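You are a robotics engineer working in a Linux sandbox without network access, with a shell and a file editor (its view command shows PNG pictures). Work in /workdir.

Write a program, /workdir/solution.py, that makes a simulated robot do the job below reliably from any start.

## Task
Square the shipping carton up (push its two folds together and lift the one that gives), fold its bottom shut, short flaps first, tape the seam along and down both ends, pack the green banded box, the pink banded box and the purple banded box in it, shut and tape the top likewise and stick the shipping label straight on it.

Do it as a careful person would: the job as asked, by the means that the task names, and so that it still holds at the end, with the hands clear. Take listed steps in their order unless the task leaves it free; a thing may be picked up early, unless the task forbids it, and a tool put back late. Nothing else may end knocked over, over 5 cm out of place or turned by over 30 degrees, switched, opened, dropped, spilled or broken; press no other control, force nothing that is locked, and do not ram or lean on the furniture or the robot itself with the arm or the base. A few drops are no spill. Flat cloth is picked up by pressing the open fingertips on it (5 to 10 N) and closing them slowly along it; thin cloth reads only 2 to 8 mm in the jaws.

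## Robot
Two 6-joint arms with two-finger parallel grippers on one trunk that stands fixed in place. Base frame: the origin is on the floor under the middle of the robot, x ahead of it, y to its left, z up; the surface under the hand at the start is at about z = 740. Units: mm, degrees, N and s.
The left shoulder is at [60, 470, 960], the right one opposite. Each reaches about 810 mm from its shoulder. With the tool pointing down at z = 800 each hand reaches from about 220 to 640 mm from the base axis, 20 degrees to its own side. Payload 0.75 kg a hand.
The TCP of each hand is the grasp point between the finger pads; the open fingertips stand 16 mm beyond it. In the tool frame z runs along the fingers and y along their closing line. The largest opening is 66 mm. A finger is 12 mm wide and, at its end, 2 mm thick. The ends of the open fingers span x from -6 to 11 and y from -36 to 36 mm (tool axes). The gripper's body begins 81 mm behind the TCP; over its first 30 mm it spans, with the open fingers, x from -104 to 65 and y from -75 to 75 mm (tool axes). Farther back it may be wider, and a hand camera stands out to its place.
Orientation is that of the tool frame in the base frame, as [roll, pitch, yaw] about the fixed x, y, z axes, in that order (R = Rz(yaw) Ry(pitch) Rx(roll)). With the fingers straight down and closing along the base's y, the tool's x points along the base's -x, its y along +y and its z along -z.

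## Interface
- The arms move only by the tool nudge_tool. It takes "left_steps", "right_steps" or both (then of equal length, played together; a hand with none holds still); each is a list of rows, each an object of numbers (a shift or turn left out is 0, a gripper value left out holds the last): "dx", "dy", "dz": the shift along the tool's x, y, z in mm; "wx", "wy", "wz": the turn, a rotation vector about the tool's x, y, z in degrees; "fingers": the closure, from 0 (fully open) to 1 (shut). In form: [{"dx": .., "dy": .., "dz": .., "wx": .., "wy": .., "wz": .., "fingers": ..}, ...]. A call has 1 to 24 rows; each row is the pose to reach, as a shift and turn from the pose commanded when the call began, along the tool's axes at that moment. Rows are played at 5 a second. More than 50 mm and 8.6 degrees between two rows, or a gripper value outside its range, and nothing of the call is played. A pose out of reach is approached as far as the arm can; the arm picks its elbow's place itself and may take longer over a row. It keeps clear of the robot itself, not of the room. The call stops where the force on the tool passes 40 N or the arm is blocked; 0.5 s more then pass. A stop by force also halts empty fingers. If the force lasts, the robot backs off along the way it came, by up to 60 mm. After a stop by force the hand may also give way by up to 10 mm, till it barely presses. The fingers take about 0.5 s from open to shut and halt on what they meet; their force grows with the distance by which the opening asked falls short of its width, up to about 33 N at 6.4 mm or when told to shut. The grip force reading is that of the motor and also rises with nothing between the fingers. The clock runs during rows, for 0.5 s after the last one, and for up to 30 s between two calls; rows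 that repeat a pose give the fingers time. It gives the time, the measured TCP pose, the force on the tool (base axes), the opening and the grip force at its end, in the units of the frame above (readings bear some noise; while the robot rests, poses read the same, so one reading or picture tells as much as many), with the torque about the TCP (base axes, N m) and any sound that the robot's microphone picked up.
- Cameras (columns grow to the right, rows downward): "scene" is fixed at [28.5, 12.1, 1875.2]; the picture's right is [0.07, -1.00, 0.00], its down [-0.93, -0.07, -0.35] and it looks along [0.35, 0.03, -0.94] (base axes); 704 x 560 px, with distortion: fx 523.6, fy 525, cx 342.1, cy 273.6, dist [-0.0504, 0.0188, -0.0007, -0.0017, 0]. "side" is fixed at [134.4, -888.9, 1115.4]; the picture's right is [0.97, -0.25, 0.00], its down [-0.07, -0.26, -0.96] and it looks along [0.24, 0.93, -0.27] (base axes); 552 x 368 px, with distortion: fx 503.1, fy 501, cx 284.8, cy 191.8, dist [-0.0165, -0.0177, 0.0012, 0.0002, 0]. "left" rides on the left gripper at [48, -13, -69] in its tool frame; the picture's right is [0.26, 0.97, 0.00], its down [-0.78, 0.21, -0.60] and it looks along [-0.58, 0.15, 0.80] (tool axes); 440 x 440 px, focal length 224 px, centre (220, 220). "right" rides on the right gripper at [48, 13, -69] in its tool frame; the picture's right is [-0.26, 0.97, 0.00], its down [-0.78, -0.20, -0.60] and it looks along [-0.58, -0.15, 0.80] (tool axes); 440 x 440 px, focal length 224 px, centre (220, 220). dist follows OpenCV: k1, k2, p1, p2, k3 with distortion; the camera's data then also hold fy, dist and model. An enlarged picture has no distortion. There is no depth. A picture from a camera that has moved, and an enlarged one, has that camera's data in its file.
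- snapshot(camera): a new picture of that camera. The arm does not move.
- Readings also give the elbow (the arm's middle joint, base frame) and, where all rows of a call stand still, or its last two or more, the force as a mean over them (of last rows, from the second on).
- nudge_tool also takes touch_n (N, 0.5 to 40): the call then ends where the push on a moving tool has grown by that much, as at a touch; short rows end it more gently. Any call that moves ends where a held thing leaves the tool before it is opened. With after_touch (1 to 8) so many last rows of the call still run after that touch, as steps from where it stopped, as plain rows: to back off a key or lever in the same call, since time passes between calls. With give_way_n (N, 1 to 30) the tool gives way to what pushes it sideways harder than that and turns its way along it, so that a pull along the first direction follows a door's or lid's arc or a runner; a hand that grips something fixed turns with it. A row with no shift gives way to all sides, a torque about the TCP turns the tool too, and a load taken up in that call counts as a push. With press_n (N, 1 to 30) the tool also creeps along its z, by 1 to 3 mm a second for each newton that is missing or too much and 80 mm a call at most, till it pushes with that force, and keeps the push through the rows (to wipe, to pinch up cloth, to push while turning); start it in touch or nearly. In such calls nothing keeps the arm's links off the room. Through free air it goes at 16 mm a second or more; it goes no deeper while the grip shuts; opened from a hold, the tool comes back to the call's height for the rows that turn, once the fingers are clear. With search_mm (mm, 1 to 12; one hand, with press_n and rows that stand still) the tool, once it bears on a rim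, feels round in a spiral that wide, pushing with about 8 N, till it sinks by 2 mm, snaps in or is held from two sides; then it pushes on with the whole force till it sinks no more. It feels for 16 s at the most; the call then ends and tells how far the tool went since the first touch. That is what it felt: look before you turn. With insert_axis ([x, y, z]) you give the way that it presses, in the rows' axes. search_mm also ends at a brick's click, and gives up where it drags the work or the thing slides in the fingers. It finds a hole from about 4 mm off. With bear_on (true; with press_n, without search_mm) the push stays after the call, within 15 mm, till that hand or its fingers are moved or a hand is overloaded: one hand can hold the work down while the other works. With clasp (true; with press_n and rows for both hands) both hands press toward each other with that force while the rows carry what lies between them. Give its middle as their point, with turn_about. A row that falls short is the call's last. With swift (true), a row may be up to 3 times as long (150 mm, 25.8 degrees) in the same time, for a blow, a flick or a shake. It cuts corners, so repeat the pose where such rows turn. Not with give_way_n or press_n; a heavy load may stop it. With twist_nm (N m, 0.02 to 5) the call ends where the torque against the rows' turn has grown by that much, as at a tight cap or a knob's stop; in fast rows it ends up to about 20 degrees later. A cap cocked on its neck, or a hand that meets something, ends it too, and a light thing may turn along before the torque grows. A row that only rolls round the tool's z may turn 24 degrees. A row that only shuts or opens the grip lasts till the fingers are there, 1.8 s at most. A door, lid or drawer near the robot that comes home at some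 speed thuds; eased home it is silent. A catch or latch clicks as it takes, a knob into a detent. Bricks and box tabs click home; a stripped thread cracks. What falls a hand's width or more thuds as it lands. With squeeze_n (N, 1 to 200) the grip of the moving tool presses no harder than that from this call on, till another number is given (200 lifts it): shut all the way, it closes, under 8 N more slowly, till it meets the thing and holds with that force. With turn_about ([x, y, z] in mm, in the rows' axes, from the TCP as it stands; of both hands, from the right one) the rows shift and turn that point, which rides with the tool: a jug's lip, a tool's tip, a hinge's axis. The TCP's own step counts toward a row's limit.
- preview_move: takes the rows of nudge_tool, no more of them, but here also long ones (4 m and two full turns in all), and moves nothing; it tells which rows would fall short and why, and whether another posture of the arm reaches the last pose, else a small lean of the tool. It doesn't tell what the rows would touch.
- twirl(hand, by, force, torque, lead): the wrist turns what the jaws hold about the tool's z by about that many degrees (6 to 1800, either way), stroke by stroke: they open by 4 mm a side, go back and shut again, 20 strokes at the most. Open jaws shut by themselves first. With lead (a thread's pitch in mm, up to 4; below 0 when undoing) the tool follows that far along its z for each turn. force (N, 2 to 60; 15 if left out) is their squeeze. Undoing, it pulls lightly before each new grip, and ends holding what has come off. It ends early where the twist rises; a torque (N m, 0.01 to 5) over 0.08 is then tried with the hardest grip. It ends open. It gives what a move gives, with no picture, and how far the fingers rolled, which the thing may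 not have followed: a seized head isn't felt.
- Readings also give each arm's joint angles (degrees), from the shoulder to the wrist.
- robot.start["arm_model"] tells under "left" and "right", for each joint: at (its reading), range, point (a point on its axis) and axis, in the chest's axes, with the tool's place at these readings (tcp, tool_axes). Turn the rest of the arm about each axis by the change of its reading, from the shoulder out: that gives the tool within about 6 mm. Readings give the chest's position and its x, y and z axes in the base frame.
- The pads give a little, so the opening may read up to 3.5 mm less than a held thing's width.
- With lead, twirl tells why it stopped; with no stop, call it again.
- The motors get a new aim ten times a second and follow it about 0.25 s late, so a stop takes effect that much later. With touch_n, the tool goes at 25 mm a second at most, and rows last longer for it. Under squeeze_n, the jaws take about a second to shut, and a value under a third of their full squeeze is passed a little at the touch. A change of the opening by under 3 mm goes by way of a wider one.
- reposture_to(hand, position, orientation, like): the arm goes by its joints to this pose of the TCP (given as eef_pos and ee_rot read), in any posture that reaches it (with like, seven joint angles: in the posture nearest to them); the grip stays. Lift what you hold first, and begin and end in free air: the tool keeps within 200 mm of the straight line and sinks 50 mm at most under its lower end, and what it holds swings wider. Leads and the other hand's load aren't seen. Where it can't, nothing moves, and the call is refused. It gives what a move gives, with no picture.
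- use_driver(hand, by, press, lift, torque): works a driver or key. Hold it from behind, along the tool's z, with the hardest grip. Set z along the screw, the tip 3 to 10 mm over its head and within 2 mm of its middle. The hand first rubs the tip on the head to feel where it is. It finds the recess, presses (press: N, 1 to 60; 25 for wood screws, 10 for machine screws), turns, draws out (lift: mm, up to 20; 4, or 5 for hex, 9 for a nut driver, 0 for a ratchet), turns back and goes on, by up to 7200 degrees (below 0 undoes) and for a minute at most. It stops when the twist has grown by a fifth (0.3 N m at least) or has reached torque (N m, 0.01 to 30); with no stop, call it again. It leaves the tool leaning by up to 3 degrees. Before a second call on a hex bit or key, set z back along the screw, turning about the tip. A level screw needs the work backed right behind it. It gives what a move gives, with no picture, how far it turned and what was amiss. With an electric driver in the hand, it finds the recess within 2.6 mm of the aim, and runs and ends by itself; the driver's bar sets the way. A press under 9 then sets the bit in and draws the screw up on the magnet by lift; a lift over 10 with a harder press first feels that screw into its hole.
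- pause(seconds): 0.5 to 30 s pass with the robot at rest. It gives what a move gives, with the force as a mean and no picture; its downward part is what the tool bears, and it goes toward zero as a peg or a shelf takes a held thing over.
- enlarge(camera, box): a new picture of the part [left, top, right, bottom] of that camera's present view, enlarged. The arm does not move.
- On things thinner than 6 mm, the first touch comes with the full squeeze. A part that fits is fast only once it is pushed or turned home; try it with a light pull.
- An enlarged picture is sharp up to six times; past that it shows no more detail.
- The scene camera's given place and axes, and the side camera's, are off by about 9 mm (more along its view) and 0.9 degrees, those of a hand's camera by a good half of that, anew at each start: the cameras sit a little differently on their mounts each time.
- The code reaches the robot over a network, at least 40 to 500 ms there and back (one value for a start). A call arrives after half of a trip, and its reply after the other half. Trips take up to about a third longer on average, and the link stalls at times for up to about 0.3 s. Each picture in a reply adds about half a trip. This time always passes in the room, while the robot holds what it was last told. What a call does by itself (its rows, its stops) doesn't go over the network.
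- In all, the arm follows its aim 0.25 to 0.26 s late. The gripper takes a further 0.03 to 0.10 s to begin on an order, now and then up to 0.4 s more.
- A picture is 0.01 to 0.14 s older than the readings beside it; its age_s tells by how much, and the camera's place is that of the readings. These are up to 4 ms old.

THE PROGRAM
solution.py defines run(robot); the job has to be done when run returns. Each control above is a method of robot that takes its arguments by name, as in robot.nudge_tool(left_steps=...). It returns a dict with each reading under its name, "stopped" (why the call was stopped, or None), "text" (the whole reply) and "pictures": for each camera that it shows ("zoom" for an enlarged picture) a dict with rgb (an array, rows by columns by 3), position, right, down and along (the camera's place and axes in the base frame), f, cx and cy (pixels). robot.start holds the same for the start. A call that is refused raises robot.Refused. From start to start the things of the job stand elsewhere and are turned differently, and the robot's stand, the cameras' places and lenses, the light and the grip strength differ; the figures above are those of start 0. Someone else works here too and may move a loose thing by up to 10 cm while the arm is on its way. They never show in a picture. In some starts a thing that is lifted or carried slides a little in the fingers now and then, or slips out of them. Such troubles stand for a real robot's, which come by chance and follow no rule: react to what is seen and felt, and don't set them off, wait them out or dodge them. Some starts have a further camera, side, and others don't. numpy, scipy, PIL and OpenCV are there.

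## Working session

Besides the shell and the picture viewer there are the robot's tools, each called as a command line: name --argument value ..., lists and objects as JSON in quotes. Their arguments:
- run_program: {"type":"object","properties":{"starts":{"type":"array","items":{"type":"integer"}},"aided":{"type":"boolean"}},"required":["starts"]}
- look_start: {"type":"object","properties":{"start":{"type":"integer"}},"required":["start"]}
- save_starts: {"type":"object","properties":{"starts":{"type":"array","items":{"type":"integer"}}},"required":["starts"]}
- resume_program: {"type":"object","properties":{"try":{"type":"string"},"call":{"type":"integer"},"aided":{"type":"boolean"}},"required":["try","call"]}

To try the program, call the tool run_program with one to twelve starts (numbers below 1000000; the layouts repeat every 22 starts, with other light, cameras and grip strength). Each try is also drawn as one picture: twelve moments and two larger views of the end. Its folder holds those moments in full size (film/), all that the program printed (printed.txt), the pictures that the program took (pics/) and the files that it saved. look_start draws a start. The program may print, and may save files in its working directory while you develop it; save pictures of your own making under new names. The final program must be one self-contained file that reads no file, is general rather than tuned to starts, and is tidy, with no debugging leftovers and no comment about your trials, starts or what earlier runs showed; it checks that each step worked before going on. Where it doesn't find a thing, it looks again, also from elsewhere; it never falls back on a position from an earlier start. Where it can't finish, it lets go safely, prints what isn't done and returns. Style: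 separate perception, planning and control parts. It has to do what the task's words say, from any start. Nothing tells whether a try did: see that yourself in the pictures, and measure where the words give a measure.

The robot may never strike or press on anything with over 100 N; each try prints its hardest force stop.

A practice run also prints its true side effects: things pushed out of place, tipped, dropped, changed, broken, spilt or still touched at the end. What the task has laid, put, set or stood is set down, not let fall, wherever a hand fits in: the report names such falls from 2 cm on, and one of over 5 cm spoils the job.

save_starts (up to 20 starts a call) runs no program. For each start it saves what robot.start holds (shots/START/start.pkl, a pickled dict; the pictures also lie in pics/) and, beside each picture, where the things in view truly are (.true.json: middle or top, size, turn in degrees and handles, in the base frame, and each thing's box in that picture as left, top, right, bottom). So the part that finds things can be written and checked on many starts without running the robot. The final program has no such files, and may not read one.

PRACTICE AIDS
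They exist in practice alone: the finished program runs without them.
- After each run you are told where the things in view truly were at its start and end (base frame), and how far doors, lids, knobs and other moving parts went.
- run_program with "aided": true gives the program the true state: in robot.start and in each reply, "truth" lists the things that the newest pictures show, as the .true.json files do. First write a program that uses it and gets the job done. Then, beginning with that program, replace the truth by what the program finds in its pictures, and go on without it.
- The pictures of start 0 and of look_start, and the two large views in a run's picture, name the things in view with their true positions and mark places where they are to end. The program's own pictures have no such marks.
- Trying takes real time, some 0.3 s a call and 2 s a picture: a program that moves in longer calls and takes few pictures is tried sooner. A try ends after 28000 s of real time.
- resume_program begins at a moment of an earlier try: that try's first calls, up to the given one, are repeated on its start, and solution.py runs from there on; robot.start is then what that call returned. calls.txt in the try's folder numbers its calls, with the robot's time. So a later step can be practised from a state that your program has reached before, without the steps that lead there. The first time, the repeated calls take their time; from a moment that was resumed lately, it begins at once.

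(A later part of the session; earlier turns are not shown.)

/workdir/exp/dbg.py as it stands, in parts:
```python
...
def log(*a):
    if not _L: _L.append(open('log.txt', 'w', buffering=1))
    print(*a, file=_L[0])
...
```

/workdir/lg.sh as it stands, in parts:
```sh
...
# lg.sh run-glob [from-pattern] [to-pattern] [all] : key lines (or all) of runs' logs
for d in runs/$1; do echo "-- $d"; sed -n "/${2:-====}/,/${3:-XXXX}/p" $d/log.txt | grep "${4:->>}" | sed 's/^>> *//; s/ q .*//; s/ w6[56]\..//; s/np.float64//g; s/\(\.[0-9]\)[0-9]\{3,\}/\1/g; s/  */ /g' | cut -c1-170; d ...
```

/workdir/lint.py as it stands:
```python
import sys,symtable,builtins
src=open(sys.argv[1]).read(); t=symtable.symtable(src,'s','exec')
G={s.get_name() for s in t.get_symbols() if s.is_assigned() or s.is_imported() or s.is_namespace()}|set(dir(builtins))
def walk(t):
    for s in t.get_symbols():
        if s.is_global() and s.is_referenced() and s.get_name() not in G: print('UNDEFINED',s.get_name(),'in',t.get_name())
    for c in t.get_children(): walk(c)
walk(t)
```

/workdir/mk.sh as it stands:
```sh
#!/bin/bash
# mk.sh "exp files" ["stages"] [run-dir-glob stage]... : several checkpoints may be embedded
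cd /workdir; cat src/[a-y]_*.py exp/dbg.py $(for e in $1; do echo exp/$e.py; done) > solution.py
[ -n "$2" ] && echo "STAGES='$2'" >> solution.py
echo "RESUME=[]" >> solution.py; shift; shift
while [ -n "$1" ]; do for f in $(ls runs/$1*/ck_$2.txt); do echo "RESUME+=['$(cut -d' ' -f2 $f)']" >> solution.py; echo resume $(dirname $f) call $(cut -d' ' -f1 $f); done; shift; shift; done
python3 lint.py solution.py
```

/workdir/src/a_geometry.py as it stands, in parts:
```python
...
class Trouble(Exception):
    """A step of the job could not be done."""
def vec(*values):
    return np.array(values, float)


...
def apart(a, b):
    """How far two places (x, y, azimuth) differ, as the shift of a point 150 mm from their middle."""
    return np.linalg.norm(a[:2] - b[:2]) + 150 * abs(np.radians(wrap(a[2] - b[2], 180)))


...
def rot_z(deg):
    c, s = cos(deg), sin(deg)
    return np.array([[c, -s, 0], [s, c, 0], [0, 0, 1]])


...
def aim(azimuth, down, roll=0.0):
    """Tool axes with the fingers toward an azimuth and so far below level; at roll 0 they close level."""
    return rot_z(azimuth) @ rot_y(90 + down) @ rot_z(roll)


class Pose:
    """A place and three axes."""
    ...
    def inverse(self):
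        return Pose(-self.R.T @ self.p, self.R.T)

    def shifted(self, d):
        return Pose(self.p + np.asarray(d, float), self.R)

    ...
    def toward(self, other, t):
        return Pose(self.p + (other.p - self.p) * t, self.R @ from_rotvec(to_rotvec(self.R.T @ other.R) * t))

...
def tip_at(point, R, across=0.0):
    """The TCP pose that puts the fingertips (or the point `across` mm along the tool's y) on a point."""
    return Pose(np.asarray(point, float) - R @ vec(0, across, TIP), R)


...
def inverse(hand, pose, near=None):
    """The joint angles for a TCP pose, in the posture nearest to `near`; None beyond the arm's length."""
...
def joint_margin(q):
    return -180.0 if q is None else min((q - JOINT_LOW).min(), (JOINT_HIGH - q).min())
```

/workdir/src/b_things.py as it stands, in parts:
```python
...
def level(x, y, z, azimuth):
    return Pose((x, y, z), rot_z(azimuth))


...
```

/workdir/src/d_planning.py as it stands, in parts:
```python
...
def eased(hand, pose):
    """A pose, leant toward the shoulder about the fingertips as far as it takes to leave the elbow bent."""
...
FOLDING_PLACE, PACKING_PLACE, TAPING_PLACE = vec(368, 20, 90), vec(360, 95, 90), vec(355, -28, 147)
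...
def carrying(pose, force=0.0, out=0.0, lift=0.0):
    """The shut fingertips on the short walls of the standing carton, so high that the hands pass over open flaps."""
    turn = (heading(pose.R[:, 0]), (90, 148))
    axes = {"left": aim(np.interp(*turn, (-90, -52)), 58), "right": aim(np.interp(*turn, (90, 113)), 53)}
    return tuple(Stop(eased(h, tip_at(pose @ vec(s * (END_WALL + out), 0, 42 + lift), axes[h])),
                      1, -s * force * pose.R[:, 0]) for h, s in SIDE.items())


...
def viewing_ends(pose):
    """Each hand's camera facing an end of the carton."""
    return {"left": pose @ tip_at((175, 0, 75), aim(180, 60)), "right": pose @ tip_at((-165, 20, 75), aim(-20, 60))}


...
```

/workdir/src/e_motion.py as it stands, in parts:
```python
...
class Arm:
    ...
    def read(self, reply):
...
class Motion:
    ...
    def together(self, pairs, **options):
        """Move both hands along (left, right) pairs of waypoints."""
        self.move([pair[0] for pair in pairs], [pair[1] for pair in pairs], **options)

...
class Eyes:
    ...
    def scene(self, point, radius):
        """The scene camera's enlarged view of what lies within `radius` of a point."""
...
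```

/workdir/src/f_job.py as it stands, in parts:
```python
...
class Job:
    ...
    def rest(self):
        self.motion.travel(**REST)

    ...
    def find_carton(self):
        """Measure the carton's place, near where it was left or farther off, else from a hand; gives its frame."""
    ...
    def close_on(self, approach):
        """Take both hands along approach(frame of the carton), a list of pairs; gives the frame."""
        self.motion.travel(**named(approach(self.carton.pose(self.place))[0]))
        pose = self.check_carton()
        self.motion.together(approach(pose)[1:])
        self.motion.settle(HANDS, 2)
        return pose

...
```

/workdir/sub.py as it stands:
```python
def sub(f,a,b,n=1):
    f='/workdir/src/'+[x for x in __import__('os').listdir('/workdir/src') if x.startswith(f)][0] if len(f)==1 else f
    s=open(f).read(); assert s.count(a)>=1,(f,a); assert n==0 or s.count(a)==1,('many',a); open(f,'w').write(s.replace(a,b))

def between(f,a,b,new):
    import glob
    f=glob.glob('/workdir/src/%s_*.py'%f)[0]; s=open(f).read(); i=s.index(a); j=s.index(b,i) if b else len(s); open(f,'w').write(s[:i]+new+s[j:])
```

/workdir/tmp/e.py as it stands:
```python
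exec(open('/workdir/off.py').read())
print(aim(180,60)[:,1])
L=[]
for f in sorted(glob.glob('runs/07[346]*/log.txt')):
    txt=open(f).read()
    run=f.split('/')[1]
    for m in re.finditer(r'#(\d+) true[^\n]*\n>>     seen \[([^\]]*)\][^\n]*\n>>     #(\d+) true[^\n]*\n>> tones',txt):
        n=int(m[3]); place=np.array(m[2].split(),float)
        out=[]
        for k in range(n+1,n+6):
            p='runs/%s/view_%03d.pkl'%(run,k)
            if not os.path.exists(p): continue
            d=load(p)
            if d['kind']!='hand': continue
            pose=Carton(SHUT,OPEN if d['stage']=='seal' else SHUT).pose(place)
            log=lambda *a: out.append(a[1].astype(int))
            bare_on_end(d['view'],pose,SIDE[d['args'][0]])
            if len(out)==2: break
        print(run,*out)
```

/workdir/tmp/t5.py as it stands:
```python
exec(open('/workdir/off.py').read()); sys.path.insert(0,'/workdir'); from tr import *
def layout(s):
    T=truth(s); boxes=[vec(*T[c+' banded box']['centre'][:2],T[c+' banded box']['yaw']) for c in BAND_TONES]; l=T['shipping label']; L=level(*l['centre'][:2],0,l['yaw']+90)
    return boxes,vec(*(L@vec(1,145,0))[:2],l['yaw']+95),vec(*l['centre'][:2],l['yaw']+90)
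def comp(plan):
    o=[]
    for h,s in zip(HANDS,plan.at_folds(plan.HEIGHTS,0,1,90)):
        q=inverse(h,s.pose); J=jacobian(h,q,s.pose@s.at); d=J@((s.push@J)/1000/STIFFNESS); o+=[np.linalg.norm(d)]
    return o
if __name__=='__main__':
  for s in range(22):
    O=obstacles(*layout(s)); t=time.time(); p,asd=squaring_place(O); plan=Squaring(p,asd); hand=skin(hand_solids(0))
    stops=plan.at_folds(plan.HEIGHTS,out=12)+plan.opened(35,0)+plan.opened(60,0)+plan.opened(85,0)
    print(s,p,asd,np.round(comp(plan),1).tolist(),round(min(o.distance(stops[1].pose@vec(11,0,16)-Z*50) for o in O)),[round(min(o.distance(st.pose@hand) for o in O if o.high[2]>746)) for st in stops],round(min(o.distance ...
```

```bash
cd /workdir && sed -n '/==== seal /,/SETBACK/p' runs/077_start120/log.txt | grep '>>' | cut -c1-200 | sed 's/np.float64//g; s/\(\.[0-9]\)[0-9]\{3,\}/\1/g; s/  */ /g' | head -40;  sed -n 60,140p dry.py; cat src/a_geometry.py | sed -n 95,174p
```

```text
>> ==== seal #125 t320
>> #126 true [372.9 25. 888.1] az 95.6 up [ 0 0 -100] th 89 baB=53 frB=53 leB=96 riB=91
>> seen [376. 27.2 95.7 90. ] 1.00 0.89
>> #128 true [372.9 25. 888. ] az 95.6 up [ 0 0 -100] th 89 baB=53 frB=53 leB=96 riB=91
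>> check [376. 27.2 95.7 90. ] 0.91 0.89
>> #138 true [350.6 -31.9 888.1] az 148.9 up [ 0 0 -100] th 88 baB=53 frB=53 leB=96 riB=91
>> seen [353.4 -30.6 149.3 92.3] 1.00 0.90
>> homed [ 384.5 -259.9 18.2] [ 386.7 -258.2 18.2] 0.98 0.78
>> homed [ 386.7 -258.2 18.2] [ 387.6 -258.2 18.3] 0.94 0.91
>> gun width 22.1 33.3
>> #151 true [352.7 -26.7 888. ] az 150.8 up [ 0 0 -100] th 88 baB=53 frB=53 riB=91
>> seen [355.4 -25.3 151.3 92.2] 1.00 0.94
>> #154 true [352.6 -26.6 888. ] az 150.8 up [ 0 0 -100] th 88 baB=53 frB=53 leB=96 riB=91
>> check [355.4 -25.3 151.3 92.2] 0.79 0.92
>> top 3.9
>> #164 true [353.6 -24.3 887.9] az 151.1 up [ 0 0 -100] th 88 baB=90 frB=90 leB=96 riB=91
>> gun aside [-1.5 -0.9 3. ] -0.0 0.80 0.66
>> !! #166 ['stopped in row 3 (right hand): the force on the tool passed its limit at 40 N (the readings are from after the stop); the commanded pose is now the measured one']
>> !! #167 ['stopped in row 4 (right hand): the force on the tool passed its limit at 40 N (the readings are from after the stop); the commanded pose is now the measured one']
>> tape -1 58 out -2 [-0. 1. -4.5] 22.2 rrr
>> over lid [0.3 0. 1.6]
>> tape 0 -55 out -0 [-2.8 7. -0.2] 22.1 rr
>> tape 0 0 out -1 [-1.6 6.2 -0. ] 22.1 rr
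>> tape 0 56 out -1 [-1.9 4.3 -0.2] 22.1 rrr
>> tape 0 112 out -1 [-1.4 3.5 -0.3] 22.1 rrr
>> #201 true [352.5 -25.3 887.8] az 150.9 up [ 0 0 -100] th 88 baB=90 frB=90 leB=96
>> gun aside [-1.3 0.6 0.8] -0.5 0.83 0.56
>> tape 1 8 out -5 [-1.9 -2.1 8.1] 22.2 rr
>> homed [ 387.6 -258.2 18.3] [ 397.8 -254. 8.9] 0.98 0.83
>> homed [ 397.8 -254. 8.9] [ 397.4 -254.5 8.9] 0.97 0.77
>> #224 true [355.9 -29.1 888. ] az 152.2 up [ 0 0 -100] th 88 baB=90 frB=90 leB=96 riB=91
>> seen [358. -26.9 152.5 92.8] 1.00 0.88
>> #225 true [355.9 -29.1 888. ] az 152.2 up [ 0 0 -100] th 88 baB=90 frB=90 leB=96 riB=91
>> tones [225. 197. 175. 146. 133. 129. 131. 138. 149. 169. 193. 224.]
>> SETBACK the right arm cannot reach [ 500. -127. 977.]
            note('hands',cKDTree(P['left']).query(P['right'])[0].min(),12)
            note('arms',min(cKDTree(np.vstack([P[h],F[h]])).query(F[o])[0].min() for h,o in(HANDS,HANDS[::-1])),65)
            for h in rows:
                Q=P[h]
                if h=='right' and job.gun_grip is not None:
                    G=m.right.pose@job.gun_grip.inverse(); Gp=G@np.vstack([dense(GUN_SOLIDS[:1],2),GUN_SOLIDS[1],drum(ROLLER,13,(4,54))]); Q=np.vstack([Q,Gp]) if free else Q
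                    note('gun-left',cKDTree(P['left']).query(Gp)[0].min(),10); note('gun-plate',ROBOT_PLATE.distance(Gp),8)
                if job.held_box and h=='left' and free: Q=np.vstack([Q,m.left.pose@job.held_box[1].inverse()@dense([block((-73,73),(-28,28),(0,108))],3)])
                for nm,o in zip(names,O): note(h[0]+' '+nm,min(o.distance(Q),o.distance(F[h])-35),5 if o.high[2]>746 else 0)
                if len(C): note(h[0]+' carton',min(min(boxdist(Q,c),boxdist(F[h],c)-35) for c in C),6)
                note(h[0]+' wall',620-Q[:,1].max(),0); note(h[0]+' table',Q[:,2].min()-TABLE,-1)
        return True
    m.play=play; m.settle=lambda *a:None; m.wait=lambda s:None; m.reply=dict(m.reply)
    def grip(h,f):
        a=m.arms[h]; a.width=66*(1-f)
        if f==1 and 'seal' in NOW[0]: a.width=22
        if f==1 and NOW[0] in SLOTS: a.width=54
        return a.width
    m.grip=grip
    def sight(*a):
        if job.place[3]>80: job.place[3]=90
        return Sighting(job.place,1,1)
    job.sight_carton=sight; job.eyes.hand=job.eyes.scene=lambda *a:None; job.check_box=lambda:True; job.check_gun=lambda:None; globals()["confirm_carton"]=sight
    globals()['locate_thing']=lambda v,n,*a:Sighting(job.things[n],1,1)
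    for k in DRY: setattr(job,k,partial(DRY[k],job))
    def raise_fold(plan,w): m.together([plan.at_folds(w,9),plan.at_folds(w,0),plan.at_folds(w,0,12,70)],step=10,free=False); return 'open'
    job.raise_fold=raise_fold; NOW[0]='start'; m.travel(0,**REST); m.travel(0,**TUCKED); m.travel(0,**REST); S=stages(job)
    for f in todo:
        NOW[0]=f
        if kick and kick[0]==f:
            new=job.place+kick[1]; rim=np.vstack(job.carton.model(new))*[1,1,0]+[0,0,741]; rim=dense([x*[1,1,0]+[0,0,741] for x in job.carton.model(new)],2)
            if min(o.distance(rim) for o in obstacles(job.things))<0: return {}
            job.place=new; worst.clear()
        try: S[f]()
        except Trouble as e: worst[(f,'TROUBLE '+str(e)[:26])]=(0,str(e)[26:]+' '+[t.name+':'+SRC[t.lineno-1].strip()[:50] for t in __import__('traceback').extract_tb(e.__traceback__) if t.name in Job.__dict__ and t.name not in('close_on','roll')][-1]); break
        if kick and kick[0]==f: break
    return worst
DRY={}
SRC=''.join(open(f).read() for f in sorted(glob.glob('/workdir/src/[a-y]_*.py'))).split('\n')
def one(s):
    k=os.environ.get('KICK'); kick=None
    if k: a=s*137.5; kick=(k,vec(100*cos(a),100*sin(a),0,0))
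    return dry(s%22,ALL.split()[2:-1][:int(os.environ.get('N',99))],kick)
if __name__=='__main__':
    import multiprocessing as mp
    L=[int(a) for a in sys.argv[1:]] or range(22); A={}
    for s,w in zip(L,mp.Pool(2).map(one,L,1)):
        for k,v in w.items(): A.setdefault(k,[]).append((round(v[0]),s,v[1]))
    order=['start']+ALL.split()
    for k in sorted(A,key=lambda k:(order.index(k[0]),k[1])): v=sorted(A[k]); print(*k,'n%d'%len(v),' '.join('%d@%d'%x[:2] for x in v[:4]),'|',v[0][2])
        self.R = np.eye(3) if R is None else np.array(R, float)

    def __matmul__(self, other):
        if isinstance(other, Pose):
            return Pose(self.p + self.R @ other.p, self.R @ other.R)
        return self.p + np.asarray(other, float) @ self.R.T

    def inverse(self):
        return Pose(-self.R.T @ self.p, self.R.T)

    def shifted(self, d):
        return Pose(self.p + np.asarray(d, float), self.R)

    def turned(self, R, about):
        return Pose(np.asarray(about) + R @ (self.p - about), R @ self.R)

    def toward(self, other, t):
        return Pose(self.p + (other.p - self.p) * t, self.R @ from_rotvec(to_rotvec(self.R.T @ other.R) * t))

    def gap(self, other):
        return np.linalg.norm(other.p - self.p), np.linalg.norm(to_rotvec(self.R.T @ other.R))


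def tip_at(point, R, across=0.0):
    """The TCP pose that puts the fingertips (or the point `across` mm along the tool's y) on a point."""
    return Pose(np.asarray(point, float) - R @ vec(0, across, TIP), R)


def arm_points(hand, q):
    """The elbow, the wrist's centre and the tool's axes."""
    s = MIRROR[hand]
    upper = rot_z(s * q[0]) @ rot_y(q[1])
    fore = upper @ rot_y(q[2] - 90)
    elbow = SHOULDER[hand] + upper @ UPPER_ARM
    return elbow, elbow + fore[:, 0] * FOREARM, fore @ rot_x(s * q[3]) @ rot_y(q[4]) @ rot_x(s * q[5]) @ FLANGE


def forward(hand, q):
    _, wrist, R = arm_points(hand, q)
    return Pose(wrist + WRIST * R[:, 2], R)


def flip_wrist(q):
    return q * vec(1, 1, 1, 1, -1, 1) + vec(0, 0, 0, 180, 0, 180)


def inverse(hand, pose, near=None):
    """The joint angles for a TCP pose, in the posture nearest to `near`; None beyond the arm's length."""
    w = pose.p - WRIST * pose.R[:, 2] - SHOULDER[hand]
    flat, reach, upper = np.hypot(w[0], w[1]), np.linalg.norm(w), np.linalg.norm(UPPER_ARM)
    c = (reach ** 2 + upper ** 2 - FOREARM ** 2) / (2 * reach * upper)
    if abs(c) > 1:
        return None
    rise = np.degrees(np.arctan2(w[2], flat) + np.arccos(c))
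    slope = heading((flat - upper * cos(rise), w[2] - upper * sin(rise)))
    lean = 90 - rise - heading((UPPER_ARM[2], UPPER_ARM[0]))
    M = (rot_z(heading(w)) @ rot_y(-slope)).T @ pose.R @ FLANGE.T
    s = MIRROR[hand]
    q = vec(s * heading(w), lean, 90 - slope - lean, s * heading((-M[2, 0], M[1, 0])),
            np.degrees(np.arccos(np.clip(M[0, 0], -1, 1))), s * heading((M[0, 2], M[0, 1])))
    if near is None:
        return q
    options = [near + wrap(c - near) for c in (q, flip_wrist(q))]
    return min(options, key=lambda c: np.abs(c - near).sum())


def jacobian(hand, q, point):
    """How a point that rides with the tool moves (mm) for one radian at each joint."""
    s = MIRROR[hand]
    elbow, wrist, R = arm_points(hand, q)
    level, along = rot_z(s * q[0]) @ Y, (wrist - elbow) / FOREARM
    bend = from_rotvec(along * s * q[3]) @ level
    joints = ((s * Z, SHOULDER[hand]), (level, SHOULDER[hand]), (level, elbow),
              (s * along, wrist), (bend, wrist), (s * R[:, 2], wrist))
    return np.array([np.cross(axis, point - origin) for axis, origin in joints]).T


def joint_margin(q):
    return -180.0 if q is None else min((q - JOINT_LOW).min(), (JOINT_HIGH - q).min())
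```

```bash
cd /workdir && cat src/c_perception.py
```

```text
# ---------------------------------------------------------------------------
# Perception: fitting the outlines of the things to pictures
# ---------------------------------------------------------------------------
def camera_pose(picture):
    axes = np.c_[picture["right"], picture["down"], picture["along"]]
    return Pose(picture["position"], Rotation.from_matrix(axes).as_matrix())


def nudged(pose, change):
    """A pose shifted and turned in its own axes by six small numbers."""
    return pose @ Pose(change[:3], from_rotvec(change[3:6]))


class View:
    """A picture without distortion, the pose of its camera, and which of its pixels show the robot."""

    def __init__(self, picture, camera):
        self.camera, self.focal, self.centre = camera, picture["f"], vec(picture["cx"], picture["cy"]) - 0.5
        self.logs = np.log(cv2.GaussianBlur(picture["rgb"].astype(np.float32), (0, 0), 0.8) + 10)
        self.hidden = np.zeros(self.logs.shape[:2], np.uint8)

    def depth(self, points):
        return np.maximum((points - self.camera.p) @ self.camera.R[:, 2], 10.0)

    def project(self, points):
        across = (points - self.camera.p) @ self.camera.R[:, :2]
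        return self.centre + self.focal * across / self.depth(points)[..., None]

    def cover(self, solids):
        """The pixels that these solids take up."""
        mask = np.zeros_like(self.hidden)
        for solid in solids:
            hull = cv2.convexHull(np.clip(self.project(solid) * 8, -1e5, 1e5).round().astype(np.int32))
            cv2.fillConvexPoly(mask, hull, 1, shift=3)
        return mask

    def hide(self, solids, margin):
        self.hidden |= cv2.dilate(self.cover(solids), np.ones((2 * margin + 1,) * 2, np.uint8))

    def tint(self, mix):
        """The picture as a mix of the logarithms of red, green and blue, or as all three; NaN where hidden."""
        return np.where(self.hidden[..., None], np.float32(np.nan), self.logs) @ np.float32(mix)


def contrast(inner, outer, colours):
    """The step down from a thing to its background in one tint, or the size of the step in all colours."""
    return np.linalg.norm(inner - outer, axis=-1) if colours else inner - outer


def sample(image, pixels):
    """The values at these pixels (an array with two or three axes), NaN outside the image."""
    places = np.clip(pixels, -1e4, 1e4).astype(np.float32).reshape(len(pixels), -1, 2)
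    values = cv2.remap(image, places, None, cv2.INTER_LINEAR, borderValue=(np.nan,) * 4)
    return values.reshape(pixels.shape[:-1] + image.shape[2:])


BLEED = 0.5                     # pixels by which a bright thing seems larger than it is
WARM, BLUE = (1, -0.5, -0.5), (0, 0, 1)      # tints in which a thing stands out from what is round it
ANY_COLOUR = np.eye(3)


class Outline:
    """Points along the silhouette of some solids in a view, and the edges that the picture shows near them."""

    def __init__(self, view, solids, spacing=6.0):
        self.view = view
        corners, ends, shares, start = np.vstack(solids), [], [], 0
        pixels = view.project(corners)
        for solid in solids:
            hull = start + cv2.convexHull(np.float32(pixels[start:start + len(solid)]), returnPoints=False)[:, 0]
            start += len(solid)
            for a, b in zip(hull, np.roll(hull, -1)):
                count = int(np.linalg.norm(corners[a] - corners[b]) / spacing + 0.3)
                ends += [(a, b)] * count
                shares += list((np.arange(count) + 0.5) / max(count, 1))
        self.ends, self.shares = np.array(ends), np.array(shares)[:, None]
        along = pixels[self.ends[:, 1]] - pixels[self.ends[:, 0]]
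        self.normals = along[:, ::-1] * (1, -1) / (np.linalg.norm(along, axis=1, keepdims=True) + 1e-9)
        beside = view.project(self.points(corners))[:, None] + self.normals[:, None] * vec(2, 4)[:, None]
        if np.linalg.matrix_rank(corners - corners[0], 0.1) > 2:        # a flat pattern shows its inner edges too
            self.keep(~(sample(np.float32(view.cover(solids)), beside) > 0.1).any(axis=1))
        self.total = len(self.ends)
        self.found = None

    def keep(self, chosen):
        self.ends, self.shares, self.normals = self.ends[chosen], self.shares[chosen], self.normals[chosen]

    def points(self, corners):
        return corners[self.ends[:, 0]] * (1 - self.shares) + corners[self.ends[:, 1]] * self.shares

    def seek(self, corners, image, reach):
        """Look `reach` mm to both sides of each point for the step down from the thing to its background."""
        points = self.points(corners)
        pixels, scale = self.view.project(points), self.view.focal / self.view.depth(points)
        offsets = np.linspace(-1, 1, 61) * np.maximum(reach * scale, 2.0)[:, None]
        half = np.maximum(1.3, offsets[:, 1:2] - offsets[:, :1])
        inner, outer = (sample(image, pixels[:, None] + self.normals[:, None] * (offsets + s)[..., None])
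                        for s in (-half, half))
        steps = contrast(inner, outer, image.ndim == 3)
        visible = np.isfinite(steps[:, 30])
        steps = np.nan_to_num(steps) * (1 - 0.25 * (reach > 5) * abs(np.linspace(-1, 1, 61)))
        best, rows = steps.argmax(axis=1), np.arange(len(points))
        self.visible = visible.sum()
        good = (visible | (reach > 5)) & (steps[rows, best] > 0.1) & (best > 0) & (best < 60)
        self.found = (pixels + self.normals * (offsets[rows, best][:, None] - BLEED * (image.ndim == 2)))[good]
        self.scale = scale[good]
        self.keep(good)
        return self

    def misfit(self, corners):
        """How far (mm) the points lie outside the edges that were found."""
        return ((self.view.project(self.points(corners)) - self.found) * self.normals).sum(axis=1) / self.scale


def robust_fit(misfit, guess, prior, spread, tolerance):
    """The numbers near `prior` that make most of the misfits smaller than the tolerance."""
    def cost(x):
        errors = misfit(x)
        return np.r_[errors / np.sqrt(1 + (errors / tolerance) ** 2) / 3.0, (x - prior) / spread]
    return least_squares(cost, guess, max_nfev=8).x


class Sighting:
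    """A fitted thing: its numbers, the share of its outline that was in sight and the share of that which fits."""

    def __init__(self, numbers, in_sight, fitting):
        self.numbers, self.in_sight, self.fitting = numbers, in_sight, fitting

    def sure(self, in_sight=0.45, fitting=0.55):
        return self.in_sight >= in_sight and self.fitting >= fitting


def refine(view, model, guess, spread, tint=WARM, reaches=(14, 7, 4, 3)):
    """Fit model(numbers) -> solids to the view, from a guess that is about as close as the first reach."""
    image, numbers = view.tint(tint), np.array(guess, float)
    for reach in reaches:
        solids = model(numbers)
        outline = Outline(view, solids).seek(np.vstack(solids), image, reach)
        if len(outline.ends) < 8:
            return Sighting(numbers, 0.0, 0.0)
        numbers = robust_fit(lambda x: outline.misfit(np.vstack(model(x))), numbers, guess, spread, reach / 3)
    close = np.abs(outline.misfit(np.vstack(model(numbers)))) < 2.0
    return Sighting(numbers, outline.visible / outline.total, close.sum() / outline.visible)


def search(view, model, guess, shift, turn, tint=WARM, step=7.0, turn_step=4.0):
    """The best of the model's places (its numbers begin with x, y and azimuth) on a grid round a guess."""
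    image = cv2.GaussianBlur(view.tint(tint), (0, 0), 1.0)
    offsets = np.arange(-(shift // step), shift // step + 1) * step
    grid = block(offsets, offsets, (0,))
    best = (-np.inf, None)
    for angle in np.arange(-(turn // turn_step), turn // turn_step + 1) * turn_step:
        numbers = np.array(guess, float)
        numbers[2] += angle
        solids = model(numbers)
        outline = Outline(view, solids, 12.0)
        points = outline.points(np.vstack(solids))
        pixels = view.project(points + grid[:, None])
        across = outline.normals * (0.8 * step * view.focal / view.depth(points))[:, None]
        steps = contrast(sample(image, pixels - across), sample(image, pixels + across), image.ndim == 3)
        scores = np.nan_to_num(np.tanh(steps / 0.4), nan=0.2).mean(axis=1)
        if scores.max() > best[0]:
            numbers[:2] += grid[scores.argmax(), :2]
            best = (scores.max(), numbers)
    return best[1]


def locate(view, model, guess, spread, shift, turn, tint=WARM):
    """Find a thing that lies within `shift` mm and `turn` degrees of a guess."""
    return refine(view, model, search(view, model, guess, shift, turn, tint), spread, tint)


def flat_carton(numbers):
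    return SLEEVE.model((*numbers, FLAT_SHEAR))


def locate_flat(view, guess, shift, turn):
    """Find the flat carton with a camera that is not calibrated yet: a fourth number tells how much nearer it seems."""
    toward = unit(view.camera.p - vec(*guess[:2], TABLE))
    return locate(view, lambda x: flat_carton(x[:3]) + toward * x[3], (*guess[:3], 0), (30, 30, 5, 20), shift, turn)


def confirm_carton(view, carton, place):
    """Fit the carton, of which much may be hidden, near a place that was measured just before."""
    return locate(view, carton.model, place, (20, 20, 8, 0.3), 21, 4)


def locate_carton(view, carton, guess, shift, turn):
    """Find the carton; while none of its flaps is folded its shear may be far from the guess too."""
    shears = [guess[3]]
    if carton.upper == carton.lower == OPEN and guess[3] > 20:
        shears += [guess[3] + change for change in (-9, -18, 9, 18)]
    if carton is SLEEVE and shift > 50:
        shears += [FLAT_SHEAR, 20, 35, 50, 65]
    best = None
    for shear in shears:
        seen = locate(view, carton.model, (*guess[:3], shear), (20, 20, 8, 8), shift, turn)
        if best is None or seen.fitting > best.fitting:
            best = seen
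        if best.fitting > 0.93:
            break
    return best


def standing_on(height, solids):
    """The model of a thing that stands level; its numbers are x, y, azimuth and, if given, how much higher it seems."""
    return lambda numbers: placed(level(numbers[0], numbers[1], height + sum(numbers[3:]), numbers[2]), solids)


gun_model, box_model = standing_on(BOARDS, GUN_SOLIDS), standing_on(BOARDS, BOX_TOP)
label_model = standing_on(FEEDER_TOP, LABEL_FACE)


def slid(grip, numbers):
    """A grip (the TCP in a thing's frame) after the thing has slid along x and z and turned between the pads."""
    return Pose(grip.p + numbers[:3], rot_x(numbers[4]) @ rot_y(numbers[3]) @ grip.R)


def locate_held_box(view, tool, grip):
    """Measure how the box sits in the fingers; the numbers are those of `slid`."""
    def model(numbers):
        return placed(tool @ slid(grip, numbers).inverse(), BOX_TOP)
    guesses = ((0, 0, 0, 0, 0), (0, 0, 6, 6, 0), (0, 0, 6, -6, 0), (0, 0, 10, 14, 0))
    fits = [refine(view, model, guess, (4, 2, 8, 10, 4), ANY_COLOUR, (6, 4, 2, 1.5)) for guess in guesses]
    return max(fits, key=lambda seen: round(seen.fitting * 12))


def locate_held_gun(view, frame):
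    """Measure how the gun stands against this frame; the numbers are a shift and a rotation vector in it."""
    def model(numbers):
        return placed(nudged(frame, numbers), GUN_SOLIDS)

    def fit(guess):
        warm = refine(view, model, guess, spread, WARM, (14, 7, 4))
        fine = refine(view, model, warm.numbers, spread, ANY_COLOUR, (3,))
        return Sighting(fine.numbers, fine.in_sight, (warm.fitting + fine.fitting) / 2)
    spread, slides = (8, 3, 10, 0.5, 4, 1.5), block((0, 16, 32, -16), (0, 16, -16), (0, 10, -10))
    fits = [fit((along, 0, aside, 0, turn, 0)) for along, aside, turn in sorted(slides, key=np.linalg.norm)]
    best = max(seen.fitting for seen in fits)
    return fit(next(seen.numbers for seen in fits if seen.fitting > best - 0.04))


def locate_packed_box(view, frame):
    """Find the band of a box that should stand at this frame."""
    guess = vec(*frame.p[:2], heading(frame.R[:, 0]))
    return locate(view, standing_on(frame.p[2], BOX_TOP), guess, (10, 10, 3), 21, 4, ANY_COLOUR)


def tape_tones(view, track, stations):
    """By how much the hue on a track (the x axis of a frame) differs from the card's beside it; NaN where unseen."""
    logs, patch = view.tint(ANY_COLOUR), block(range(-4, 5, 2), (-2, 0, 2), (0,))

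    def hues(y):
        seen = sample(logs, view.project(track @ (block(stations, (y,), (0,))[:, None] + patch))).mean(axis=1)
        return seen - seen.mean(axis=1, keepdims=True)
    steps = [hues(side * 14) - hues(side * 34) for side in (1, -1)]
    tones = np.linalg.norm(np.fmin(*steps) + np.fmax(*steps), axis=1) / 2       # one side will do if the other is hidden
    log('>> tones', (tones * 1000).round())
    return tones


def bare_on_lid(view, pose):
    """Whether a stretch of the seam is seen to lack tape."""
    return (tape_tones(view, pose.shifted(Z * LID), range(-110, 111, 20)) < 0.027).any()


def bare_on_end(view, pose, side):
    """Whether the tape is seen not to run unbroken down this end."""
    return (tape_tones(view, pose @ Pose(X * side * (HALF_LENGTH + CARD), rot_y(-90)), (18, 36, 55)) < 0.07).any()


def locate_held_label(view, frame):
    """Measure how the label hangs from the fingers, against the frame in which it should lie between them.

    The numbers tell how far it is off along and across, how far it is turned, and how far its free end droops.
    """
    def model(numbers):
        label = frame @ Pose(X * PINCH) @ level(*numbers[:2], 0, numbers[2]) @ Pose(X * -PINCH)
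        bend, sides = -LABEL[0] / 6, (-LABEL[1] / 2, LABEL[1] / 2)
        return [label @ block((-LABEL[0] / 2, bend), sides, (0,)),
                label @ Pose(X * bend, rot_y(numbers[3])) @ block((0, LABEL[0] / 2 - bend), sides, (0,))]
    return locate(view, model, (0, 0, 0, 15), (10, 10, 10, 4), 0, 24, BLUE)


# How a band's logarithms of red, green and blue differ from those of the brown beside it
BAND_TONES = {"green": vec(-0.78, -0.18, -0.15), "pink": vec(0.1, -0.05, 0.37), "purple": vec(-0.56, -0.59, 0.09)}


def unlikeness(logs, view, colour, place, grid=np.zeros((1, 3))):
    """How unlike the top of the box with this band the picture is at a place, for each shift of a grid."""
    spots = block((-67, -35, -23, 0, 23, 35, 67), (-22, 22), (0,))
    seen = sample(logs, view.project(level(*place[:2], BOARDS + BOX[2], place[2]) @ spots + grid[:, None]))
    costs = []
    for vividness in (1.0, 1.6):                                        # cameras differ in it
        plain = seen - np.outer(np.abs(spots[:, 0]) < BAND, BAND_TONES[colour] * vividness)
        brown = np.nansum(plain, axis=1) / np.maximum(np.isfinite(plain).sum(axis=1), 1)
        errors = plain - brown[:, None]
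        errors -= 0.7 * errors.mean(axis=2, keepdims=True)              # shadows count for little
        costs.append(np.nan_to_num(np.linalg.norm(errors, axis=2) / vividness, nan=0.15).mean(axis=1)
                     + np.maximum(0.4 - brown @ WARM, 0))
    return np.minimum(*costs)


def spot_box(view, colour, near, shift):
    """Search a wide stretch of a view for the box with this band."""
    offsets = np.arange(-shift, shift + 1, 5.0)
    grid, logs, angles = block(offsets, offsets, (0,)), view.tint(ANY_COLOUR), range(0, 180, 6)
    costs = np.array([unlikeness(logs, view, colour, (*near[:2], angle), grid) for angle in angles])
    turn, spot = np.unravel_index(costs.argmin(), costs.shape)
    guess = vec(*near[:2] + grid[spot, :2], angles[turn])
    log('>>     unlike %s %.2f' % (colour, costs.min()))
    if costs.min() > 0.22 or min(BAND_TONES, key=lambda other: unlikeness(logs, view, other, guess)[0]) != colour:
        return Sighting(guess, 0.0, 0.0)
    return refine(view, box_model, guess, (10, 10, 5), ANY_COLOUR, (6, 4, 3))


def locate_box(view, colour, guess, shift, turn):
    """Measure a box from close by. Shadows and the band's edges can pass for its ends, so its colours decide."""
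    first = locate(view, box_model, (*guess, 0), (10, 10, 3, 6), shift / 2, turn / 3, ANY_COLOUR).numbers
    fits = [refine(view, box_model, first + np.r_[rot_z(first[2]) @ X * along, 0], (10, 10, 3, 6), ANY_COLOUR, (7, 4, 3))
            for along in range(-44, 45, 11)]
    logs = view.tint(ANY_COLOUR)
    return max(fits, key=lambda seen: seen.fitting - 3 * unlikeness(logs, view, colour, seen.numbers)[0])


def locate_thing(view, name, guess, shift, turn):
    """Find the gun, the label or the box with a band of this colour within `shift` mm and `turn` degrees of a guess."""
    if name in BAND_TONES:
        seen = locate_box(view, name, guess, shift, turn) if shift < BOX[1] else spot_box(view, name, guess, shift)
    else:
        model, tint = (gun_model, WARM) if name == "gun" else (label_model, BLUE)
        seen = locate(view, model, (*guess, 0), (20, 20, 5, 3), shift, turn, tint)
    return Sighting(seen.numbers[:3], seen.in_sight, seen.fitting)


class HandShot:
    """A hand camera's view, with the joint readings and the camera's stated mount."""

    def __init__(self, hand, view, angles, mount):
        self.hand, self.view, self.angles, self.mount = hand, view, angles, mount


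def calibrate(scene, shots, carton):
    """How the arms and cameras differ from their stated build, from views of the flat carton, whose place is fitted too.

    Gives the carton's numbers, the scene camera's error, each hand's (base, joint offsets, mount error)
    and the share of the outlines that fits.
    """
    stated = scene.camera
    first = {"left": 9, "right": 27}
    prior = np.r_[carton, np.zeros(42)]
    arm_spread = [4.0] * 3 + [0.25] * 3 + [0.5] * 3 + [2.0] * 3 + [4.0] * 3 + [0.4] * 3
    spread = np.r_[30, 30, 3, 6, 6, 10, [0.6] * 3, arm_spread * 2]
    views = [scene] + [shot.view for shot in shots]
    images = [view.tint(WARM) for view in views]

    def errors(x):
        return {h: (nudged(Pose(SHOULDER[h]), x[k:k + 6]) @ Pose(-SHOULDER[h]), x[k + 6:k + 12], x[k + 12:k + 18])
                for h, k in first.items()}

    def arrange(x):
        scene.camera, arms = nudged(stated, x[3:9]), errors(x)
        for shot in shots:
            base, offset, mount = arms[shot.hand]
            shot.view.camera = nudged(base @ forward(shot.hand, shot.angles + offset) @ shot.mount, mount)
        return flat_carton(x[:3])

    def misfit(x):
        corners = np.vstack(arrange(x))
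        return np.concatenate([outline.misfit(corners) for outline in outlines])

    numbers = prior
    for reach in (50, 35, 20, 10, 5, 4):
        solids = arrange(numbers)
        outlines = [Outline(view, solids).seek(np.vstack(solids), image, reach) for view, image in zip(views, images)]
        numbers = robust_fit(misfit, numbers, prior, spread, reach / 2.5)
    fitting = (np.abs(misfit(numbers)) < 2.5).sum() / sum(outline.visible for outline in outlines)
    return numbers[:3], numbers[3:9], errors(numbers), fitting
```

```bash
cd /workdir && grep -n "JOINT_LOW\|JOINT_HIGH" src/a_geometry.py | head -3; cat > tmp/o2.py <<'E'
exec(open('off.py').read())
for z in (888,806):
  for az in (135,140,147,152.5,158):
    pose=level(358,-27,z,az)
    o=[]
    for h,p in viewing_ends(pose).items():
        q=inverse(h,p); o+=[h,q.round(),round(joint_margin(q))] if q is not None else [h,None]
    print(z,az,*o)
E
python3 tmp/o2.py
```

```text
24:JOINT_LOW = np.array([-175.0, -104.0, 2.0, -175.0, -105.0, -175.0])
25:JOINT_HIGH = np.array([175.0, 70.0, 178.0, 175.0, 126.0, 175.0])
173:    return -180.0 if q is None else min((q - JOINT_LOW).min(), (JOINT_HIGH - q).min())
888 135 left [ 72.  -5. 117. -20.  42.  38.] 61 right [ 26.  29.  69.  30.  83. -94.] 41
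888 140 left [ 76.  -2. 114. -24.  45.  49.] 64 right [ 26.  34.  60.  30.  88. -96.] 36
888 147 left [ 80.   2. 110. -28.  51.  61.] 68 right [ 27.  44.  43.  30.  97. -97.] 26
888 152.5 left [ 83.   5. 105. -30.  56.  69.] 65 right [ 28.  59.  15.  31. 112. -94.] 11
888 158 left [ 85.   9.  99. -31.  60.  76.] 61 right None
806 135 left [ 72.   4. 125. -30.  27.  50.] 53 right [  26.   33.   78.   32.   71. -100.] 37
806 140 left [ 76.   6. 122. -34.  31.  62.] 56 right [  26.   38.   69.   31.   77. -102.] 32
806 147 left [ 80.   9. 117. -37.  38.  73.] 61 right [  27.   46.   56.   30.   85. -104.] 24
806 152.5 left [ 83.  12. 112. -37.  43.  80.] 58 right [  28.   53.   41.   29.   93. -105.] 17
806 158 left [ 85.  16. 107. -36.  48.  85.] 54 right None
```

```bash
cd /workdir && cp -r src old/src_077 && cat > tmp/ed1.py <<'E'
from sub import sub, between
sub('d','''    return {"left": pose @ tip_at((175, 0, 75), aim(180, 60)), "right": pose @ tip_at((-165, 20, 75), aim(-20, 60))}
''','''    return {"left": eased("left", pose @ tip_at((175, 0, 75), aim(180, 60))),
            "right": eased("right", pose @ tip_at((-165, 20, 75), aim(-20, 60)))}
''')
sub('f','''        self.gun_home, self.taped = None, False
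        self.rest()
        self.check_tape()

    def check_tape(self):
        pose = self.find_carton()
''','''        self.rest()
        gap = self.tape_has_gap()
        self.gun_home, self.taped = None, False
        if gap:
            raise Trouble("the tape has a gap")

    def tape_has_gap(self):
        pose = self.find_carton()
''')
sub('f','''        if any(bare):
            raise Trouble("the tape has a gap")
''','''        return any(bare)
''')
E
PYTHONPATH=. python3 tmp/ed1.py
cat > exp/c1.py <<'E'
import inspect
def carry2(self, target, force, lift, creep):
        motion = self.motion
        pose = self.close_on(lambda pose: [carrying(pose, out=38, lift=55), carrying(pose, out=22)])
        beyond = creep * (target[2] - self.place[2])        # it turns a little less than the hands do
        self.place = np.r_[target, self.place[3]]
        end = self.carton.pose(self.place) @ Pose(R=rot_z(beyond))
        motion.together([carrying(pose), carrying(pose, force)], step=5, free=False)
        motion.together([carrying(pose.toward(end, t), force, lift=lift) for t in np.linspace(0, 1, 5)],
                        step=10, turn=4, free=False)
        lags = np.zeros((2, 3))
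        for _ in range(3):                                  # the soft arms trail where the carton rubs on the table
            errors = ([arm.error for arm in motion.arms.values()] + lags) @ np.outer(end.R[:, 1], end.R[:, 1])
            if np.abs(errors).max() < 4:
                break
            lags -= errors
            motion.together([shifted(carrying(end, force, lift=lift), *lags)], step=4, free=False)
        log('>> loaded', self.left.force, self.right.force, self.left.error, self.right.error); self.eyes.scene(end.p,250)
        motion.together([shifted(carrying(end, force, lift=-3), *lags), carrying(end, lift=-3)], step=4, free=False)
        motion.together([carrying(end, out=25)], step=8, free=False)
        motion.together([carrying(end, out=38, lift=55)])
        self.rest()
def c1(job):
    job.find_carton()
    for tgt,a in ((TAPING_PLACE,(9,4,.09)),(TAPING_PLACE,(13,4,.09)),(vec(361,-15,142),(13,4,.09)),(TAPING_PLACE,(13,10,.09)),(vec(361,-15,142),(13,10,.09)),(TAPING_PLACE,(16,10,.09)),
                  (PACKING_PLACE,(13,4,.09)),(TAPING_PLACE,(13,4,.09)),(PACKING_PLACE,(13,10,.05)),(TAPING_PLACE,(13,10,.05))):
        log('>> ---',tgt,a); carry2(job,tgt,*a); job.find_carton(); log('>> RESULT',a,job.place[:3]-tgt,'%.0f'%apart(job.place,tgt))
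E
./mk.sh c1 "top c1" 077_start113 top; tail -3 runs/077_start113/calls.txt | cut -c1-150
```

```text
resume runs/077_start113 call 381
592 1102.5 s enlarge
593 1104.0 s nudge_tool
594 1106.3 s nudge_tool
```

resume_program --try "077_start113" --call 381 --aided true

```text
start 113: the program ran to its end; ended at 817 s after 35 calls; force stops 1, the hardest at 40 N; side effects: none; picture: runs/079_start113/film.png
truly, at the start (base frame, mm): shipping carton middle [418.0, 101.0, 742.0], turned -97.0 degrees; green banded box middle [569.0, 420.0, 800.0], turned 103.0 degrees; shipping carton inside top [360.0, 108.0, 826.0], turned -97.0 degrees; pink banded box middle [472.0, 394.0, 800.0], turned 105.0 degrees; purple banded box middle [376.0, 368.0, 800.0], turned 107.0 degrees; shipping label middle [397.0, -402.0, 821.0], turned -97.0 degrees; shipping carton back wall middle [398.0, -63.0, 751.0], turned to 178.0 degrees (shut 90.0, open 0.0); shipping carton back bottom flap middle [292.0, -49.0, 751.0], turned to 0.0 degrees (shut 90.0, open 0.0); shipping carton right bottom flap middle [291.0, -87.0, 745.0], turned to -0.0 degrees (shut 90.0, open 0.0); shipping carton right wall middle [393.0, -100.0, 745.0], turned to 2.0 degrees (shut 90.0, open 0.0); shipping carton front bottom flap middle [313.0, 114.0, 742.0], turned to 0.0 degrees (shut 90.0, open 0.0); shipping carton back top flap middle [503.0, -76.0, 751.0], turned to 0.0 degrees (shut 90.0, open 0.0); shipping carton left wall middle [423.0, 138.0, 749.0], turned to 2.0 degrees (shut 90.0, open 0.0); shipping carton left bottom flap middle [321.0, 151.0, 749.0], turned to 0.0 degrees (shut 90.0, open 0.0); shipping carton front top flap middle [524.0, 88.0, 742.0],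 turned to 0.0 degrees (shut 90.0, open 0.0); shipping carton left top flap middle [525.0, 125.0, 749.0], turned to 0.0 degrees (shut 90.0, open 0.0)
truly, at the end (base frame, mm): shipping carton middle [514.0, 24.0, 888.0], turned -98.0 degrees; green banded box middle [366.0, 27.0, 794.0], turned 177.0 degrees; shipping carton inside top [598.0, 13.0, 946.0], turned -98.0 degrees; pink banded box middle [373.0, 194.0, 794.0], turned 176.0 degrees; purple banded box middle [371.0, 111.0, 794.0], turned 177.0 degrees; shipping label middle [397.0, -402.0, 821.0], turned -97.0 degrees; label feeder middle [423.0, -405.0, 783.0], turned -97.0 degrees; red tape gun middle [410.0, -268.0, 775.0], turned 1.0 degrees; shipping carton front bottom flap middle [483.0, 29.0, 980.0], turned to -48.2 degrees (shut 90.0, open 0.0); tape gun board middle [421.0, -334.0, 743.0], turned -97.0 degrees; shipping carton left bottom flap middle [612.0, 117.0, 988.0], turned to 18.0 degrees (shut 90.0, open 0.0); shipping carton right bottom flap middle [587.0, -75.0, 968.0], turned to 62.6 degrees (shut 90.0, open 0.0); goods board middle [472.0, 394.0, 743.0], turned 105.0 degrees; shipping carton right wall middle [580.0, -111.0, 888.0], turned to 87.5 degrees (shut 90.0, open 0.0); shipping carton left wall middle [615.0, 130.0, 888.0], turned to 87.5 degrees (shut 90.0, open 0.0)
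truly, parts that move: shipping carton back wall turns from 90 (shut) to 0 (open) degrees: 178 at the start, 45 to 178 on the way, 92.5 at the end; shipping carton back bottom flap turns from 90 (shut) to 0 (open) degrees: 0 at the start, -5.4 to 0 on the way, -1.2 at the end; shipping carton right bottom flap turns from 90 (shut) to 0 (open) degrees: -0 at the start, -0 to 117.8 on the way, 62.6 at the end; shipping carton right wall turns from 90 (shut) to 0 (open) degrees: 2 at the start, 2 to 135 on the way, 87.5 at the end; shipping carton front bottom flap turns from 90 (shut) to 0 (open) degrees: 0 at the start, -87.8 to 0.5 on the way, -48.2 at the end; shipping carton back top flap turns from 90 (shut) to 0 (open) degrees: 0 at the start, -0.6 to 8.5 on the way, 1.9 at the end; shipping carton left wall turns from 90 (shut) to 0 (open) degrees: 2 at the start, 2 to 135 on the way, 87.5 at the end; shipping carton left bottom flap turns from 90 (shut) to 0 (open) degrees: 0 at the start, 0 to 32.9 on the way, 18 at the end
Setback: the carton has moved
Setback: the carton has moved
Setback: the carton has moved
Setback: the carton has moved
Setback: the carton has moved
TROUBLE in c1 the carton has moved
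```

```bash
cd /workdir && ./mk.sh c1 "calibrate stock square stand bottom seal flip green pink purple top c1"
```

```text
(no output)
```

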